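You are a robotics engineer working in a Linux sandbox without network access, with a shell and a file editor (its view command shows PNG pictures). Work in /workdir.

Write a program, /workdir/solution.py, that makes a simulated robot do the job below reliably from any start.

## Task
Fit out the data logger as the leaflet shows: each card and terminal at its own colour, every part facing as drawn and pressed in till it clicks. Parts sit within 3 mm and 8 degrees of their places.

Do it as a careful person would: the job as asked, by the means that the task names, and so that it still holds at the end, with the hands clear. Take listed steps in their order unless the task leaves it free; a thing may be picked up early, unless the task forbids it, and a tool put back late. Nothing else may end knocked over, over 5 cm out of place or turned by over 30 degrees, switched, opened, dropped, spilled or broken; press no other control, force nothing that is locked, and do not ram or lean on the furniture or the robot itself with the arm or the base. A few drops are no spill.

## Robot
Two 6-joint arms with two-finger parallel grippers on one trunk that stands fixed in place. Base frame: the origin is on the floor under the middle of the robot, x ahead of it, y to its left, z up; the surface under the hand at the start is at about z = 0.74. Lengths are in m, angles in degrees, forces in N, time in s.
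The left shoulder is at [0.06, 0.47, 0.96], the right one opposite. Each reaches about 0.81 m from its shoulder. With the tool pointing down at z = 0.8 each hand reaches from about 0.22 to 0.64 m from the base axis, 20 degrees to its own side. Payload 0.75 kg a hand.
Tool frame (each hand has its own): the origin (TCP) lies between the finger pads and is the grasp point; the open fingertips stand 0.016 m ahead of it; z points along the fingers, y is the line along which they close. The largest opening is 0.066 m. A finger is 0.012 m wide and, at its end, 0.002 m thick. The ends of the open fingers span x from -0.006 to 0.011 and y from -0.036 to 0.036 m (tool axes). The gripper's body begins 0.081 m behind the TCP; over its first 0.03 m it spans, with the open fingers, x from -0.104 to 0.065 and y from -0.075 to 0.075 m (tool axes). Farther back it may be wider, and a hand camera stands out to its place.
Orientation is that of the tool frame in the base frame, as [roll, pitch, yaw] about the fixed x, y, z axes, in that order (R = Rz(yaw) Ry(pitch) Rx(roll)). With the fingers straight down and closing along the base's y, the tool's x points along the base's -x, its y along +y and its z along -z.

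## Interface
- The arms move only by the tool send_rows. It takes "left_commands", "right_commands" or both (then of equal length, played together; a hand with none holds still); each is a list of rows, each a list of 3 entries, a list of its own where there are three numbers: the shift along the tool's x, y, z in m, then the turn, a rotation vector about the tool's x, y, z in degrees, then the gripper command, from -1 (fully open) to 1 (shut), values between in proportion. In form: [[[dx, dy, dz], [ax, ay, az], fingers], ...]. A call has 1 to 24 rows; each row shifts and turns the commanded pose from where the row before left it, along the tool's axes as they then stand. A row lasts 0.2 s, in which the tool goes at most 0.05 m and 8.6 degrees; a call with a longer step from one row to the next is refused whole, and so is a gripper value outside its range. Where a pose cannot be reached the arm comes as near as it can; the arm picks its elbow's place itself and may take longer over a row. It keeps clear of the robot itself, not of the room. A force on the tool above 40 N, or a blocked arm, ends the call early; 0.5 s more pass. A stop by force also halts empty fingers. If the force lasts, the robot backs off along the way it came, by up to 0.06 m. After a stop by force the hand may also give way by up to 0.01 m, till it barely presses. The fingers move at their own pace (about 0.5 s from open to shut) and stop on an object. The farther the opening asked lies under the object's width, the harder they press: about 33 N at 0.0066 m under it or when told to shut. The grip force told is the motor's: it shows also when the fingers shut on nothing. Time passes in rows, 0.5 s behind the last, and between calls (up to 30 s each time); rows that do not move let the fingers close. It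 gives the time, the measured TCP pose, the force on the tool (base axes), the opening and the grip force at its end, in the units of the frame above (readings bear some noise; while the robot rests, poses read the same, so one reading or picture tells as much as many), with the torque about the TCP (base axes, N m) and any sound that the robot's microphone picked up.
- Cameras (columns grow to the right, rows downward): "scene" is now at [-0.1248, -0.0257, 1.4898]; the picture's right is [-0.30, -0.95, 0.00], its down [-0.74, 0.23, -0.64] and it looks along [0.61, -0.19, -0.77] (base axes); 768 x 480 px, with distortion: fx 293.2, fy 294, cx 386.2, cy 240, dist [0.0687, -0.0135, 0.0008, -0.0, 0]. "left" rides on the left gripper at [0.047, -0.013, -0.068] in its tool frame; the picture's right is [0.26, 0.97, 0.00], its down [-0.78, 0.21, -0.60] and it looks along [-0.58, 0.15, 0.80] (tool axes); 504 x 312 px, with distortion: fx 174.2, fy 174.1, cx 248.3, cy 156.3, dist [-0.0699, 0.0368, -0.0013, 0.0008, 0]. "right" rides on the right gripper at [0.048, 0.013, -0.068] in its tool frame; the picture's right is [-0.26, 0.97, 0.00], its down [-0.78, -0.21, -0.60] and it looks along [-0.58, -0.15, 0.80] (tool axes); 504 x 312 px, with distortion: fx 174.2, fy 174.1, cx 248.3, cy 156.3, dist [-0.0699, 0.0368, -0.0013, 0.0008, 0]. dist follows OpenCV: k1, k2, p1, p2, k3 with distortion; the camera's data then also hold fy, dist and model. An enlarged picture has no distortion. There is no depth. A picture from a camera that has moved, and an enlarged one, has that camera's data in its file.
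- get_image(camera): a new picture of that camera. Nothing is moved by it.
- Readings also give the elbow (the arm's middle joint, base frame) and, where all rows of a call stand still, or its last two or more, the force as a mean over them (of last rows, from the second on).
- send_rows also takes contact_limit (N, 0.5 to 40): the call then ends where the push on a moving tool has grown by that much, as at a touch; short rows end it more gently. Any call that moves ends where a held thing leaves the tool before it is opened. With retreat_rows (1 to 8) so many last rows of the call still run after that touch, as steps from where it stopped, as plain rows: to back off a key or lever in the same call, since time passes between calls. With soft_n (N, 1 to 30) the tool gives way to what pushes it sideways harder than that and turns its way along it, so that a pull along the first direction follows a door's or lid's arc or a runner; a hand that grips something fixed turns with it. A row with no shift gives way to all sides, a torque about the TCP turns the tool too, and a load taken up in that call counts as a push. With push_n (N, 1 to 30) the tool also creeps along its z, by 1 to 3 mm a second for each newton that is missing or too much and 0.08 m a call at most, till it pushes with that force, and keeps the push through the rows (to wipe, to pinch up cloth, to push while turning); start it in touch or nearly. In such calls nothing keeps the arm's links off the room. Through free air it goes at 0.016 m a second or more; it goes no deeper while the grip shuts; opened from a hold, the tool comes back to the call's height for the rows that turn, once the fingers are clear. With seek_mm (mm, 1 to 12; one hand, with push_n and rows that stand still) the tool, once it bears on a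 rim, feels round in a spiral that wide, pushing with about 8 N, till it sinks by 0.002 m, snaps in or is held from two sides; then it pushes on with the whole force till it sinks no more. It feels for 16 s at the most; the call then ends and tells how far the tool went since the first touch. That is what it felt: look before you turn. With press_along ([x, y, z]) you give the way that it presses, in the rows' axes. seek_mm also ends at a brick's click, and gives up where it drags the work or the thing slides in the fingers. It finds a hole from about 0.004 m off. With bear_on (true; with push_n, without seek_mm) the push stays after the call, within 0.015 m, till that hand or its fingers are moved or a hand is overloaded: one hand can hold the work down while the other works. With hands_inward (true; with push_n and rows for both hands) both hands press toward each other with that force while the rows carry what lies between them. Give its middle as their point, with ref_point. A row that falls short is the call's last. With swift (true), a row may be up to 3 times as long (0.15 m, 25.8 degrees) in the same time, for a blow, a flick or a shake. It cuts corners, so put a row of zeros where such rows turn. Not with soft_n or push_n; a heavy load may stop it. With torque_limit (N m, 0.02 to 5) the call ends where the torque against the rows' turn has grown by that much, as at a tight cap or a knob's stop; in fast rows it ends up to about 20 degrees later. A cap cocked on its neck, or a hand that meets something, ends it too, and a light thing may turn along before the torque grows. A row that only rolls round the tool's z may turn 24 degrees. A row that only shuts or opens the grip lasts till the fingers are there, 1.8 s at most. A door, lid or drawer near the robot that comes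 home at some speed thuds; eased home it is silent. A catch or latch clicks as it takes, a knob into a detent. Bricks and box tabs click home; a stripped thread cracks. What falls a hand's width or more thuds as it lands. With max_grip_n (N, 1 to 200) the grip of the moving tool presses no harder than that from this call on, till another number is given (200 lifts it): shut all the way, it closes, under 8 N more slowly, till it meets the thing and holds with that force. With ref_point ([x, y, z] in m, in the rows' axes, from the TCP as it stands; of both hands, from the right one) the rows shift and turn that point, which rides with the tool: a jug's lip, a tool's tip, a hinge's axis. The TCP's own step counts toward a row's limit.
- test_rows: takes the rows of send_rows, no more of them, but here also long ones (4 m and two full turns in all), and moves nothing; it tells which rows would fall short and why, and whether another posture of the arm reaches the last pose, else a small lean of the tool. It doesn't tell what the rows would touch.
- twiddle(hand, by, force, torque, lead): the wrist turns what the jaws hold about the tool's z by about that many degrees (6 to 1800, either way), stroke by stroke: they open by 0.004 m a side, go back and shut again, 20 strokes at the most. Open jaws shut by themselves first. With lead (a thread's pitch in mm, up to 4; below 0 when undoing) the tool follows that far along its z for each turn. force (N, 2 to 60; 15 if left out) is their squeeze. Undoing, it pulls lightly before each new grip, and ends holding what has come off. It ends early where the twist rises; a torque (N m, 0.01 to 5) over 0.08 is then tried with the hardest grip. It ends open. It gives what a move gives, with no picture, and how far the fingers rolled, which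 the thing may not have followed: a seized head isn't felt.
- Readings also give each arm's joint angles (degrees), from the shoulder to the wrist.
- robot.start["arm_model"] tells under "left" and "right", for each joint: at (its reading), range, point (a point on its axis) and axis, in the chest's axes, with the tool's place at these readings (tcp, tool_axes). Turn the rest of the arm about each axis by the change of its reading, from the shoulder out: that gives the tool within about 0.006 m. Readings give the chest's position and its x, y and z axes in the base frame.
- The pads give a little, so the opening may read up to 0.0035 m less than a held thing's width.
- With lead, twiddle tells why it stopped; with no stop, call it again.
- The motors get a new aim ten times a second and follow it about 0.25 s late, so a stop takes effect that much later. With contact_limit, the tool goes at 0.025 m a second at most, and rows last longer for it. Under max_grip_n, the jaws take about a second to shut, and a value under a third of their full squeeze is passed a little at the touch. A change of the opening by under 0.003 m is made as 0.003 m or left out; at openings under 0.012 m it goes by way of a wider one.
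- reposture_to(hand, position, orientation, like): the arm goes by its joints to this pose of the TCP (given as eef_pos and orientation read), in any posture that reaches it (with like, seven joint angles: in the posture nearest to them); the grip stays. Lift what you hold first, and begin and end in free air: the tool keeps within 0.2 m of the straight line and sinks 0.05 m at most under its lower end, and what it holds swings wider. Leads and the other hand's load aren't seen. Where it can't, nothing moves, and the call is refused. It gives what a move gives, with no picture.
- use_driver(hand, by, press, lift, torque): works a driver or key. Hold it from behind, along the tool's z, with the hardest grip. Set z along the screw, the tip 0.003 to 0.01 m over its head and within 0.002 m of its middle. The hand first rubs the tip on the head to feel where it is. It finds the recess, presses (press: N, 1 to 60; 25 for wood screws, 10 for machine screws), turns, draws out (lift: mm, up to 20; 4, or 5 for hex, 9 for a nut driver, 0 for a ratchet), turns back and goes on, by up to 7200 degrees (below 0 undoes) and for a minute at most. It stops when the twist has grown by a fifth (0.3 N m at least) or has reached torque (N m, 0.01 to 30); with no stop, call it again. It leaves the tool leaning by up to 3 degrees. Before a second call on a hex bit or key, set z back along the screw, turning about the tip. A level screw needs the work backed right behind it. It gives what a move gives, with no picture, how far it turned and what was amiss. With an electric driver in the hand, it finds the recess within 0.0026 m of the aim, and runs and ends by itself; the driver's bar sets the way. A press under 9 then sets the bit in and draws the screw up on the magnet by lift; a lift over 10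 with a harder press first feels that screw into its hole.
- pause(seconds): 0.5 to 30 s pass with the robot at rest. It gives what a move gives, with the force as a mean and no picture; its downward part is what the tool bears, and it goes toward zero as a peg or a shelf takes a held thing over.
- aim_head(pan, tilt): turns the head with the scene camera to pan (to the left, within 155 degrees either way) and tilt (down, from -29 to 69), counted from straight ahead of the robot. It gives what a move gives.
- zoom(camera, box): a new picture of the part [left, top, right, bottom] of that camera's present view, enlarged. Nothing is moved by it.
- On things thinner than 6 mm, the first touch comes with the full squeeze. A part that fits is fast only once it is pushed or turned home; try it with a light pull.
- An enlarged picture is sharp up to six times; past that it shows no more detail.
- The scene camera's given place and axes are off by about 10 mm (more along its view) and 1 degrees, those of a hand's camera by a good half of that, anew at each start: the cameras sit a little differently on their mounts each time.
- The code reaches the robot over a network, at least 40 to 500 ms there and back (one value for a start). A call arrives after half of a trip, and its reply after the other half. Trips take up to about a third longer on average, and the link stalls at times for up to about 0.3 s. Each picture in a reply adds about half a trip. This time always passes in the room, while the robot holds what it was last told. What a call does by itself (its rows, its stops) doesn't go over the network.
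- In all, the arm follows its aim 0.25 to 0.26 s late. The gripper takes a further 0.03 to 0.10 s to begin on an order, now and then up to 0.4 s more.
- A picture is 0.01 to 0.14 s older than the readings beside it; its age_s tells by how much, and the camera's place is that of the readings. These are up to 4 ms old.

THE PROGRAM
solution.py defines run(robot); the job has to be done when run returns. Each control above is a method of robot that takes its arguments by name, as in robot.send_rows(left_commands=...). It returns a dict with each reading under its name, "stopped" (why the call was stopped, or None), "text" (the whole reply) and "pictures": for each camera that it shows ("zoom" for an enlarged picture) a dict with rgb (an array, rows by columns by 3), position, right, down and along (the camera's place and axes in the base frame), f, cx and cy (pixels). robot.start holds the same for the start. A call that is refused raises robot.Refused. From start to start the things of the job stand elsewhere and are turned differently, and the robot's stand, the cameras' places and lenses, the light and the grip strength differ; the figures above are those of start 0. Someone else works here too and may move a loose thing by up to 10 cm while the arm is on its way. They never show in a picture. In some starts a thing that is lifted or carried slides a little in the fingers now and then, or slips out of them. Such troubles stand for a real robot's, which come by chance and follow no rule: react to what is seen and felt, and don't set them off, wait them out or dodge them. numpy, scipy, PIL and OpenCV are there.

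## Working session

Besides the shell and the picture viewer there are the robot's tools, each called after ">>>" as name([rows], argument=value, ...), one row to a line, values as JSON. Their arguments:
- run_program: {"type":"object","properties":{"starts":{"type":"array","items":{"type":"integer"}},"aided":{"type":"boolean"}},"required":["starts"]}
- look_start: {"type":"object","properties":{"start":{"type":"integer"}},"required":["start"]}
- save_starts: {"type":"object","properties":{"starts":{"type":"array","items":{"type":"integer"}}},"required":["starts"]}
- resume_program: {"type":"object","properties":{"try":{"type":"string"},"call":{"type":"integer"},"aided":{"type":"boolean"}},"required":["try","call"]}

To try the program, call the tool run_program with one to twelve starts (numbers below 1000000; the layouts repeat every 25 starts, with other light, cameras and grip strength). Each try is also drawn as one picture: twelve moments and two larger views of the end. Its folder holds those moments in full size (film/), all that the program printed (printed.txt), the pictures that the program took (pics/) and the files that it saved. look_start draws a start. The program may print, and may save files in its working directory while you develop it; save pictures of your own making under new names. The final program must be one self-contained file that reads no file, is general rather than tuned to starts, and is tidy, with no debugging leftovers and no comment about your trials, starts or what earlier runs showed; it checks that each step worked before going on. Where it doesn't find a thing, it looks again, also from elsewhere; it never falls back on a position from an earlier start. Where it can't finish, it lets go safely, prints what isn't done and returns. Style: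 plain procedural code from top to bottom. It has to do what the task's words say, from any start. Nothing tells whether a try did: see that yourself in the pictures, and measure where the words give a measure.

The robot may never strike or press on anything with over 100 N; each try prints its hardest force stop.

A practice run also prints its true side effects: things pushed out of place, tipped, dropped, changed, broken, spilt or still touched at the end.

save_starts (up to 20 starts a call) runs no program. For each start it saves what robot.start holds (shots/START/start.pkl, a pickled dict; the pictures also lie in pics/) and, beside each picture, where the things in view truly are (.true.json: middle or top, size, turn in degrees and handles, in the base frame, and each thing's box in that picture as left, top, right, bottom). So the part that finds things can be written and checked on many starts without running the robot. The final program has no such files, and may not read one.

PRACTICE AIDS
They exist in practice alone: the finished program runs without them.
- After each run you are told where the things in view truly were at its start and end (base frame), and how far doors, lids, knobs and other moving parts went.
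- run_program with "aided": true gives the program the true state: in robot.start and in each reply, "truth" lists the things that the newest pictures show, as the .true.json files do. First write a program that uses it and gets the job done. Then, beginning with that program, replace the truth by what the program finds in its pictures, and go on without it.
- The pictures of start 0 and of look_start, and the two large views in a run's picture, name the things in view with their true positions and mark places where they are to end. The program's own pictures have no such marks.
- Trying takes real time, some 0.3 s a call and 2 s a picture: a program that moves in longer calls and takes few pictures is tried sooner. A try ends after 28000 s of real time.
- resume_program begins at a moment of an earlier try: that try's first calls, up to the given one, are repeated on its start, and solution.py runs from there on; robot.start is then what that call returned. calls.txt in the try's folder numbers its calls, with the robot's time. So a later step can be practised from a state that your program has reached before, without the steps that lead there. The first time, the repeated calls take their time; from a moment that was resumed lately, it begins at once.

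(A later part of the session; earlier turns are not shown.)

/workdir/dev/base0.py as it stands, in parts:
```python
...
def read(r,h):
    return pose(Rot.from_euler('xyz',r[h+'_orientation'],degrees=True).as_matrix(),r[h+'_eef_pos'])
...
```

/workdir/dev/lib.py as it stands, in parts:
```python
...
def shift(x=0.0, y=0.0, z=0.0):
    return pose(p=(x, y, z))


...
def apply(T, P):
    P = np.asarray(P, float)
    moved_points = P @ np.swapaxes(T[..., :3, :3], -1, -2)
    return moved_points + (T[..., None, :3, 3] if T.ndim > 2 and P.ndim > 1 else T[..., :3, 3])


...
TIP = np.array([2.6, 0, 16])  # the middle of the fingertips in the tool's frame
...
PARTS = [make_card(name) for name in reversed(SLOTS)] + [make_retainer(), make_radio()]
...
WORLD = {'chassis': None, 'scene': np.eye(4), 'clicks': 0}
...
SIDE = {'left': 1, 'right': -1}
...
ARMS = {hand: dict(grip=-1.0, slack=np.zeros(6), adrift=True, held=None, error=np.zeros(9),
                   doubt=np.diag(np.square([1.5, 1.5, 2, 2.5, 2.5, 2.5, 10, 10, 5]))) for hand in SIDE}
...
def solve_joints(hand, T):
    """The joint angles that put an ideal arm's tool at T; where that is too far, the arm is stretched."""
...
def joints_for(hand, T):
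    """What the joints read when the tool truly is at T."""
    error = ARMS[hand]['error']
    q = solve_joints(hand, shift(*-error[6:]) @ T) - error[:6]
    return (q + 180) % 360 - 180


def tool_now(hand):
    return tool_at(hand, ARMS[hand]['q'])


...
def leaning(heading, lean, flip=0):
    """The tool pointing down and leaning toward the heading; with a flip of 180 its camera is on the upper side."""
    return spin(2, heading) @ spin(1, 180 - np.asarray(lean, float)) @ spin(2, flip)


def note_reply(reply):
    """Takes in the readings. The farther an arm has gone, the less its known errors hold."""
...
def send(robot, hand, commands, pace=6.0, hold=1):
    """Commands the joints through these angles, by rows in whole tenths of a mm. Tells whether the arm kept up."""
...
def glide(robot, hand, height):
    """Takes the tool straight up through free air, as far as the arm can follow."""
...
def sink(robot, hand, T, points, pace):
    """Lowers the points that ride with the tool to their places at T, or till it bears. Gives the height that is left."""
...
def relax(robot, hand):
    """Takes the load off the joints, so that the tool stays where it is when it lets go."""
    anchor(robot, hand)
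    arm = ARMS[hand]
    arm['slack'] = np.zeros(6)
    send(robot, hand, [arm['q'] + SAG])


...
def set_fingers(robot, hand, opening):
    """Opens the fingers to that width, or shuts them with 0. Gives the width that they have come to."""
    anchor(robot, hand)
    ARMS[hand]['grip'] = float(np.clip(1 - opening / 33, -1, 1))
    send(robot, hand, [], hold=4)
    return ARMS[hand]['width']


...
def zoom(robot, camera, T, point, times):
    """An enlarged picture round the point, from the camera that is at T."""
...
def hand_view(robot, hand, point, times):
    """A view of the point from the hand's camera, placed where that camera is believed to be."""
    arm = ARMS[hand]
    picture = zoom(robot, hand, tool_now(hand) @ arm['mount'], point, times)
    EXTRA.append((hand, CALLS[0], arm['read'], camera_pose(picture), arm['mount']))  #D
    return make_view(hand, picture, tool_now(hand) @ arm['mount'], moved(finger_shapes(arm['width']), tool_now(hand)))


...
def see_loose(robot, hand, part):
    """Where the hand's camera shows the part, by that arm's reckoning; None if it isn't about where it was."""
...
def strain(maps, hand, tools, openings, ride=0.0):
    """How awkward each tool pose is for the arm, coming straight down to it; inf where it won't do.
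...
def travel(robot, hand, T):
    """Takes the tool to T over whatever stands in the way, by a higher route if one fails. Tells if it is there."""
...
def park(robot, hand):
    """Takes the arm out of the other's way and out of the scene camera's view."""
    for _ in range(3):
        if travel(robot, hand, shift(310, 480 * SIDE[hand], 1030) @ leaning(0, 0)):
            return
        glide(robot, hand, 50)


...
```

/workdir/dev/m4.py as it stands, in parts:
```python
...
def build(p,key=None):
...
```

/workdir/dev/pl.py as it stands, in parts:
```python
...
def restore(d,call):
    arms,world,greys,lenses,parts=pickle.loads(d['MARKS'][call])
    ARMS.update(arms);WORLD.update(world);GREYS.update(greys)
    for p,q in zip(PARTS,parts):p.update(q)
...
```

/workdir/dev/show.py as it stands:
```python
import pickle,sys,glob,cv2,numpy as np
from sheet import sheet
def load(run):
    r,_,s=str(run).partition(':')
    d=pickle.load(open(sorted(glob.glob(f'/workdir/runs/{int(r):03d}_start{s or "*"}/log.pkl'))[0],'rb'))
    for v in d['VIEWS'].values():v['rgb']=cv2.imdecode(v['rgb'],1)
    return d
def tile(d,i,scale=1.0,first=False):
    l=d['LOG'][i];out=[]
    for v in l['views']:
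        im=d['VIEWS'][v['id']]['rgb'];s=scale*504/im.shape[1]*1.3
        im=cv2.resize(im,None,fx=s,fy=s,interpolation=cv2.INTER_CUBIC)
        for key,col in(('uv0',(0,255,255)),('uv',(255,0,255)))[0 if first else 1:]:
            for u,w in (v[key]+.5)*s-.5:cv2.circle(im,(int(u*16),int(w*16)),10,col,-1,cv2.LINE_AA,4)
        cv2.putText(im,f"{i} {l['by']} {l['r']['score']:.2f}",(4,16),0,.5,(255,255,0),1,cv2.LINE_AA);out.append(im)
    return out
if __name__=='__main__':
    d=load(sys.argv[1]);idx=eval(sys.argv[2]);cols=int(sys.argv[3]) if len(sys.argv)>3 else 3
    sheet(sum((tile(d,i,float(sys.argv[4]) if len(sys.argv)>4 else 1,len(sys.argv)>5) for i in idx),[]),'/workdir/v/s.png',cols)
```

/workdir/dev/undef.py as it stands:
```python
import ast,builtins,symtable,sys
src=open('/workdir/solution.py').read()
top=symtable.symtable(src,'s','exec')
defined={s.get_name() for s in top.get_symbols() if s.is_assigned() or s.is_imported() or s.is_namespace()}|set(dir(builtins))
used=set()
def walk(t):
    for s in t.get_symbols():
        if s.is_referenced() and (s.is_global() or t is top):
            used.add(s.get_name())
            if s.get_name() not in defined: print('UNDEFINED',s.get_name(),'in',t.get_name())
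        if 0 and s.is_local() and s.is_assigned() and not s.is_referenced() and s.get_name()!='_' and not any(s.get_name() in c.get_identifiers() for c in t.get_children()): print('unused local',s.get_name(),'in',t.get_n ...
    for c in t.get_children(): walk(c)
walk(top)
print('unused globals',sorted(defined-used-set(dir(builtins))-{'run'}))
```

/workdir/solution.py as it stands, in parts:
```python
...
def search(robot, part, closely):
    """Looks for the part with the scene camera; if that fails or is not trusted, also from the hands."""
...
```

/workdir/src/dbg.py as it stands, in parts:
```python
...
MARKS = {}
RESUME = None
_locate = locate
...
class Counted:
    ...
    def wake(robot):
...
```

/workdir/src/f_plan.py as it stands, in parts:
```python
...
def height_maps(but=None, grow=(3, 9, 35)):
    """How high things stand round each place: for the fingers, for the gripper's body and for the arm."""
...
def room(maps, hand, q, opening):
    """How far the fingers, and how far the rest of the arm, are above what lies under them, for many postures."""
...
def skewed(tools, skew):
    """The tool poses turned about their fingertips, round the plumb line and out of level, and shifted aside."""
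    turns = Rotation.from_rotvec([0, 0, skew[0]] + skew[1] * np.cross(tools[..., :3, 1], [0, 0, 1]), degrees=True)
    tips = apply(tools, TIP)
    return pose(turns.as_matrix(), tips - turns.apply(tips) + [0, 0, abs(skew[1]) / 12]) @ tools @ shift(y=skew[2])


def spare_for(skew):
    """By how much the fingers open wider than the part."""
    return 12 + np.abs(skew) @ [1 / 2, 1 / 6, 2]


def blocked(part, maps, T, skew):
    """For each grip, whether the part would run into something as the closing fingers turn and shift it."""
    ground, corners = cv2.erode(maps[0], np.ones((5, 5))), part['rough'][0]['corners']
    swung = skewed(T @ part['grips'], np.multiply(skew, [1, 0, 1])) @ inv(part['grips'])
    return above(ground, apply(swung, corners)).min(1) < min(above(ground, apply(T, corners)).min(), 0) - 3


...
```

```bash
cd /workdir; cat > dev/pl2.py <<'E'
from pl import *
R=PARTS[4]
d=load('031:20');restore(d,438);C=WORLD['chassis'];print(ARMS['right']['error'],C[:3,3])
maps=height_maps(R)
for T in (C@shift(130,-154,-8),d['LOG'][217]['r']['T']):
  for skew in ((-28,0,0),(-28,0,6),(-28,0,-6),(-15,10,0),(-15,-10,0),(-28,-10,0),(-28,-20,0),(-28,-20,6),(-28,-20,-6)):
    tools=skewed(T@R['grips'],skew);tips=apply(inv(C)@tools,TIP)
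    for g in np.flatnonzero((tips[:,1]<-212)&(tools[:,2,2]<-.6)&(tools[:,2,2]>-.76)&(tools[:,1,2]>0)):
        q=joints_for('right',tools[g]);w=14+spare_for(skew)
        if q[1]<72:print(skew,g,tips[g].round(),tools[g,:3,2].round(2),tools[g,2,:2].round(2),q.round(),np.ravel(room(maps,'right',q[None],w)).round(1),room(maps,'right',q[None],w-10-2.5*abs(skew[2]))[0].round(1),blocked(R,maps,T,skew)[g])
  print()
E
cd dev; python3 pl2.py
```

```text
[-1.32  0.06  0.16 -0.3   0.44  0.45  2.62 -4.84 -0.54] [550.05 -10.1  748.  ]
(-28, 0, 0) 44 [ 130. -220.   -3.] [ 0.36  0.65 -0.67] [-0.74  0.  ] [ 12.  62.  59.  61.  41. -92.] [-6.6  6.3] [-6.6] True
(-28, 0, 0) 45 [ 130. -220.   -3.] [ 0.36  0.65 -0.67] [0.74 0.  ] [12. 62. 60. 62. 41. 86.] [  -6.6 -121.2] [-6.6] True
(-28, 0, 0) 46 [ 130. -220.   -3.] [ 0.32  0.59 -0.74] [-0.67  0.  ] [ 14.  62.  55.  48.  43. -80.] [-6.3 23.5] [-6.3] True
(-28, 0, 0) 47 [ 130. -220.   -3.] [ 0.32  0.59 -0.74] [0.67 0.  ] [13. 62. 56. 49. 42. 99.] [  -6.3 -102.1] [-6.3] True
(-28, 0, 6) 44 [ 125. -217.   -3.] [ 0.36  0.65 -0.67] [-0.74  0.  ] [ 13.  61.  61.  62.  40. -94.] [-6.6  7.5] [-6.6] False
(-28, 0, 6) 45 [ 135. -223.   -3.] [ 0.36  0.65 -0.67] [0.74 0.  ] [12. 63. 58. 60. 41. 88.] [  -6.6 -121.2] [-3.4] True
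(-28, 0, 6) 46 [ 125. -217.   -3.] [ 0.32  0.59 -0.74] [-0.67  0.  ] [ 14.  61.  57.  49.  42. -81.] [-6.3 23.5] [-6.3] False
(-28, 0, 6) 47 [ 135. -223.   -3.] [ 0.32  0.59 -0.74] [0.67 0.  ] [ 13.  63.  54.  48.  43. 100.] [  -6.3 -102.1] [-2.2] True
(-28, 0, -6) 44 [ 135. -223.   -3.] [ 0.36  0.65 -0.67] [-0.74  0.  ] [ 12.  63.  57.  60.  42. -91.] [-6.6  5.1] [-2.7] True
(-28, 0, -6) 45 [ 125. -217.   -3.] [ 0.36  0.65 -0.67] [0.74 0.  ] [12. 61. 62. 63. 40. 85.] [  -6.6 -121.2] [-6.6] False
(-28, 0, -6) 46 [ 135. -223.   -3.] [ 0.32  0.59 -0.74] [-0.67  0.  ] [ 13.  63.  53.  47.  44. -79.] [-6.3 23.5] [-1.6] True
(-28, 0, -6) 47 [ 125. -217.   -3.] [ 0.32  0.59 -0.74] [0.67 0.  ] [14. 61. 58. 50. 41. 98.] [  -6.3 -102.1] [-6.3] False
(-15, 10, 0) 45 [ 130. -220.   -2.] [ 0.31  0.7  -0.64] [0.75 0.17] [11. 64. 56. 62. 46. 70.] [  -9.2 -129. ] [-7.1] False
(-15, 10, 0) 47 [ 130. -220.   -2.] [ 0.31  0.63 -0.72] [0.68 0.17] [12. 63. 55. 53. 44. 79.] [  -8.8 -110.1] [-6.3] False
(-15, -10, 0) 44 [ 130. -220.   -2.] [ 0.31  0.7  -0.64] [-0.75 -0.17] [  11.   64.   56.   62.   46. -109.] [ -9.2 -34.8] [-6.8] False
(-15, -10, 0) 46 [ 130. -220.   -2.] [ 0.31  0.63 -0.72] [-0.68 -0.17] [  13.   63.   55.   52.   44. -100.] [-8.8 15.7] [-6.] False
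(-28, -10, 0) 43 [ 130. -220.   -2.] [ 0.29  0.74 -0.61] [ 0.77 -0.17] [10. 66. 54. 64. 49. 92.] [  -2.5 -136. ] [-3.3] True
(-28, -10, 0) 44 [ 130. -220.   -2.] [ 0.47  0.62 -0.63] [-0.76 -0.17] [  13.   59.   68.   74.   32. -113.] [-9.7  4.1] [-8.8] True
(-28, -10, 0) 45 [ 130. -220.   -2.] [ 0.24  0.68 -0.69] [ 0.7  -0.17] [ 11.  67.  49.  54.  51. 102.] [  -2.1 -117. ] [-3.] True
(-28, -10, 0) 46 [ 130. -220.   -2.] [ 0.44  0.56 -0.7 ] [-0.69 -0.17] [ 15.  58.  66.  58.  30. -97.] [-9.3 16.8] [-8.5] True
(-28, -10, 0) 47 [ 130. -220.   -2.] [ 0.2   0.62 -0.76] [ 0.63 -0.17] [ 12.  68.  42.  44.  56. 112.] [  -1.8 -207.5] [-2.6] True
(-28, -20, 0) 43 [ 130. -220.   -1.] [ 0.19  0.76 -0.62] [ 0.71 -0.33] [  9.  71.  42.  58.  59. 107.] [  -4.5 -131.6] [-2.9] True
(-28, -20, 0) 46 [ 130. -220.   -1.] [ 0.56  0.52 -0.64] [-0.69 -0.33] [  16.   56.   74.   80.   21. -124.] [-12.4   9.4] [-10.8] True
(-28, -20, 0) 48 [ 130. -220.   -1.] [ 0.54  0.45 -0.71] [-0.62 -0.33] [  18.   55.   72.   56.   19. -100.] [-12.1  18.7] [-10.4] True
(-28, -20, 6) 46 [ 125. -217.   -3.] [ 0.56  0.52 -0.64] [-0.69 -0.33] [  17.   55.   75.   83.   21. -126.] [-16.4   7.4] [-12.3] False
(-28, -20, 6) 48 [ 125. -217.   -3.] [ 0.54  0.45 -0.71] [-0.62 -0.33] [  18.   55.   73.   59.   18. -102.] [-16.   16.7] [-11.9] False
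(-28, -20, -6) 43 [ 125. -217.    1.] [ 0.19  0.76 -0.62] [ 0.71 -0.33] [  9.  70.  45.  59.  58. 106.] [  -4.5 -129.6] [-0.4] False
(-28, -20, -6) 46 [ 135. -223.    1.] [ 0.56  0.52 -0.64] [-0.69 -0.33] [  16.   56.   72.   78.   22. -122.] [-12.4  11.3] [-5.7] True
(-28, -20, -6) 48 [ 135. -223.    1.] [ 0.54  0.45 -0.71] [-0.62 -0.33] [ 17.  56.  70.  55.  20. -98.] [-12.1  20.6] [-4.6] True

(-28, -20, 0) 1033 [ 125. -220.    2.] [ 0.19  0.66 -0.73] [-0.68  0.04] [ 12.  67.  44.  48.  56. -83.] [-0.4 13.6] [-0.6] False
(-28, -20, 0) 1035 [ 125. -220.    2.] [ 0.22  0.72 -0.65] [-0.76  0.04] [ 10.  67.  48.  57.  54. -92.] [ -0.8 -28.2] [-1.] False
(-28, -20, 6) 1033 [ 120. -218.    2.] [ 0.19  0.66 -0.73] [-0.68  0.04] [ 12.  66.  48.  48.  54. -84.] [ 0.1 15.8] [-0.4] False
(-28, -20, 6) 1035 [ 120. -218.    2.] [ 0.22  0.72 -0.65] [-0.76  0.04] [ 11.  65.  51.  58.  53. -93.] [ -0.2 -27.9] [-0.8] False
(-28, -20, -6) 1033 [ 131. -222.    2.] [ 0.19  0.66 -0.73] [-0.68  0.04] [ 11.  69.  41.  47.  57. -82.] [  -0.4 -192.8] [-0.9] False
(-28, -20, -6) 1035 [ 131. -222.    2.] [ 0.22  0.72 -0.65] [-0.76  0.04] [ 10.  68.  45.  56.  55. -90.] [  -0.8 -198.1] [-1.2] False
```

```bash
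cd /workdir/src; head -5 ../runs/031_start20/calls.txt; sed -n '436,441p' ../runs/031_start20/calls.txt | cut -c1-150; cat > x1.py <<'E'


def fingertips_at(maps, points):
    """The hand and the tool's pose that best put a corner of the shut fingertips on the first of the points and
    reach the others too; and that corner. No hand if none can."""
    tools = np.concatenate([leaning(np.arange(0, 360, 15), lean, flip) for lean in range(0, 61, 10) for flip in (0, 180)])
    tips = np.where(tools[:, 2, :1] < 0, [7.5, 0, 16], [-2.3, 0, 16])
    tools[:, :3, 3] = -np.einsum('nij,nj->ni', tools[:, :3, :3], tips)
    costs = np.array([sum(strain(maps, hand, shift(*point) @ tools, 0) for point in points) for hand in SIDE])
    side, k = np.unravel_index(costs.argmin(), costs.shape)
    print('tips', costs.min(), tools[k].round(2))
    return list(SIDE)[side] if np.isfinite(costs.min()) else None, shift(*points[0]) @ tools[k], tips[k]


def run(robot):
    wake(robot)
    note_reply(robot.pause(seconds=0.5))
    part = PARTS[4]
    search(robot, part, False)
    ends = apply(part['T'], [(0, -54, 5), (0, 54, 5)])
    point = ends[ends[:, 1].argmin()]
    way = np.array([0, -WAY, 0.])
    hand, T, tip = fingertips_at(height_maps(part), [point + [0, 0, 6], point + way + [0, 0, 6]])
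    arm = ARMS[hand]
    set_fingers(robot, hand, 40)
    travel(robot, hand, shift(z=45) @ T)
    seen = see_loose(robot, hand, part)
    T = shift(*(seen - part['T'])[:3, 3]) @ T
    set_fingers(robot, hand, 0)
    sink(robot, hand, shift(z=10) @ T, [tip], 6)
    sink(robot, hand, shift(z=-10) @ T, [tip], 2.5)
    robot.zoom(camera='scene', box=[400, 150, 560, 250])
    lead, start = solve_joints(hand, arm['aim']) - arm['q'], tool_now(hand)
    for k in np.linspace(0, 1, 6)[1:]:
        send(robot, hand, [joints_for(hand, shift(*k * way) @ shift(z=-3) @ start) + lead], 4)
        print('drag', (apply(tool_now(hand), tip) - apply(start, tip)).round(1), arm['force'])
        v = hand_view(robot, hand, apply(tool_now(hand), tip), 1.5)
    relax(robot, hand)
    glide(robot, hand, 30)
    park(robot, hand)
    part['T'] = shift(*way) @ part['T']
    search(robot, part, False)
WAY = 100
E
cat > build.sh <<'E'
#!/bin/bash
# build.sh: dev build;  build.sh final: tidy build;  build.sh resume RUNDIR CALL [extra file]
cd /workdir/src
cat [a-f]_*.py > ../dev/lib.py
if [ "$1" = final ]; then cat [a-g]_*.py | grep -v '#D$' > ../solution.py
elif [ "$1" = resume ]; then cat [a-g]_*.py $4 dbg.py > ../solution.py
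python3 -c "
import pickle,base64
print()
print('RESUME =',repr(($3,base64.b64encode(pickle.load(open('/workdir/runs/$2/log.pkl','rb'))['MARKS'][$3]).decode())))" >> ../solution.py
else cat [a-g]_*.py $1 dbg.py > ../solution.py; fi
python3 -c "import ast;ast.parse(open('/workdir/solution.py').read())"
python3 ../dev/undef.py
E
./build.sh resume 031_start20 438 x1.py
```

```text
1 1.9 s reposture_to
2 1.9 s zoom
3 4.0 s reposture_to
4 4.0 s zoom
5 5.5 s aim_head
436 520.9 s reposture_to
437 522.3 s reposture_to
438 523.7 s reposture_to
439 523.8 s zoom
440 524.4 s zoom
441 524.6 s zoom
unused globals ['make_card', 'make_terminal']
```

```bash
cd /workdir; ls; ls src dev runs | head -150; cat src/x1.py; cat src/build.sh; wc -l src/*.py
```

```text
dev
old
pics
runs
shots
solution.py
src
start0
v
dev:
base0.py
c1.py
c2.py
c3.py
cs.py
dv.py
e1.py
e2.py
e3.py
e4.py
e5.py
e6.py
ed.py
ex.py
ex2.py
ex3.py
ex4.py
ex5.py
f0.pkl
f1.py
f2.py
f3.py
fc.py
fz.py
g0.pkl
geo.py
groups.pkl
hp.py
jf.py
js.py
kin.py
kin0.py
lay.py
ld.py
lib.py
lib0.py
m1.py
m2.py
m3.py
m4.pkl
m4.py
m5.py
m6.py
mk.sh
mt.py
mt2.py
ov.py
p1.py
p2.py
p3.py
p4.py
pk.py
pl.py
pl2.py
pr.sh
qs.py
r1.py
rs.py
s1.py
s2.py
s2_0.pkl
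s2_1.pkl
s3.py
sheet.py
show.py
st.py
tri0.py
undef.py
x1.py
x2.py
x3.py
x4.py
x5.py
x6.py
x7.py
xb.py
z.py

runs:
002_start1
003_start0
004_start0
005_start0
006_start0
007_start0
008_start0
009_start0
010_start0
011_start0
012_start0
013_start0
014_start0
015_start0
016_start0
017_start0
018_start1
018_start5
019_start1
019_start5
020_start0
020_start10
020_start2
020_start3
020_start4
020_start6
020_start7
020_start8
021_start0
022_start0
022_start1
022_start7
023_start1
023_start7
024_start1
024_start7
025_start0
025_start1
025_start3
025_start7
026_start1
026_start2
026_start3
026_start5
026_start7
026_start8
027_start2
027_start3
027_start4
027_start5
027_start6
027_start8
028_start0
028_start1
028_start10
028_start11
028_start2
028_start5
028_start7
028_start9
029_start12
029_start13
029_start14
029_start15
029_start16
029_start17
029_start18
031_start13
031_start19
031_start20


def fingertips_at(maps, points):
    """The hand and the tool's pose that best put a corner of the shut fingertips on the first of the points and
    reach the others too; and that corner. No hand if none can."""
    tools = np.concatenate([leaning(np.arange(0, 360, 15), lean, flip) for lean in range(0, 61, 10) for flip in (0, 180)])
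    tips = np.where(tools[:, 2, :1] < 0, [7.5, 0, 16], [-2.3, 0, 16])
    tools[:, :3, 3] = -np.einsum('nij,nj->ni', tools[:, :3, :3], tips)
    costs = np.array([sum(strain(maps, hand, shift(*point) @ tools, 0) for point in points) for hand in SIDE])
    side, k = np.unravel_index(costs.argmin(), costs.shape)
    print('tips', costs.min(), tools[k].round(2))
    return list(SIDE)[side] if np.isfinite(costs.min()) else None, shift(*points[0]) @ tools[k], tips[k]


def run(robot):
    wake(robot)
    note_reply(robot.pause(seconds=0.5))
    part = PARTS[4]
    search(robot, part, False)
    ends = apply(part['T'], [(0, -54, 5), (0, 54, 5)])
    point = ends[ends[:, 1].argmin()]
    way = np.array([0, -WAY, 0.])
    hand, T, tip = fingertips_at(height_maps(part), [point + [0, 0, 6], point + way + [0, 0, 6]])
    arm = ARMS[hand]
    set_fingers(robot, hand, 40)
    travel(robot, hand, shift(z=45) @ T)
    seen = see_loose(robot, hand, part)
    T = shift(*(seen - part['T'])[:3, 3]) @ T
    set_fingers(robot, hand, 0)
    sink(robot, hand, shift(z=10) @ T, [tip], 6)
    sink(robot, hand, shift(z=-10) @ T, [tip], 2.5)
    robot.zoom(camera='scene', box=[400, 150, 560, 250])
    lead, start = solve_joints(hand, arm['aim']) - arm['q'], tool_now(hand)
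    for k in np.linspace(0, 1, 6)[1:]:
        send(robot, hand, [joints_for(hand, shift(*k * way) @ shift(z=-3) @ start) + lead], 4)
        print('drag', (apply(tool_now(hand), tip) - apply(start, tip)).round(1), arm['force'])
        v = hand_view(robot, hand, apply(tool_now(hand), tip), 1.5)
    relax(robot, hand)
    glide(robot, hand, 30)
    park(robot, hand)
    part['T'] = shift(*way) @ part['T']
    search(robot, part, False)
WAY = 100
#!/bin/bash
# build.sh: dev build;  build.sh final: tidy build;  build.sh resume RUNDIR CALL [extra file]
cd /workdir/src
cat [a-f]_*.py > ../dev/lib.py
if [ "$1" = final ]; then cat [a-g]_*.py | grep -v '#D$' > ../solution.py
elif [ "$1" = resume ]; then cat [a-g]_*.py $4 dbg.py > ../solution.py
python3 -c "
import pickle,base64
print()
print('RESUME =',repr(($3,base64.b64encode(pickle.load(open('/workdir/runs/$2/log.pkl','rb'))['MARKS'][$3]).decode())))" >> ../solution.py
else cat [a-g]_*.py $1 dbg.py > ../solution.py; fi
python3 -c "import ast;ast.parse(open('/workdir/solution.py').read())"
python3 ../dev/undef.py
   153 src/a_shapes.py
   135 src/b_things.py
   199 src/c_vision.py
   290 src/d_arms.py
    68 src/dbg.py
   187 src/e_see.py
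   222 src/e_seek.py
   224 src/f_plan.py
   310 src/g_job.py
    18 src/t0.py
    59 src/t1.py
    55 src/t2.py
    40 src/t3.py
    51 src/t4.py
    43 src/x1.py
  2054 total
```

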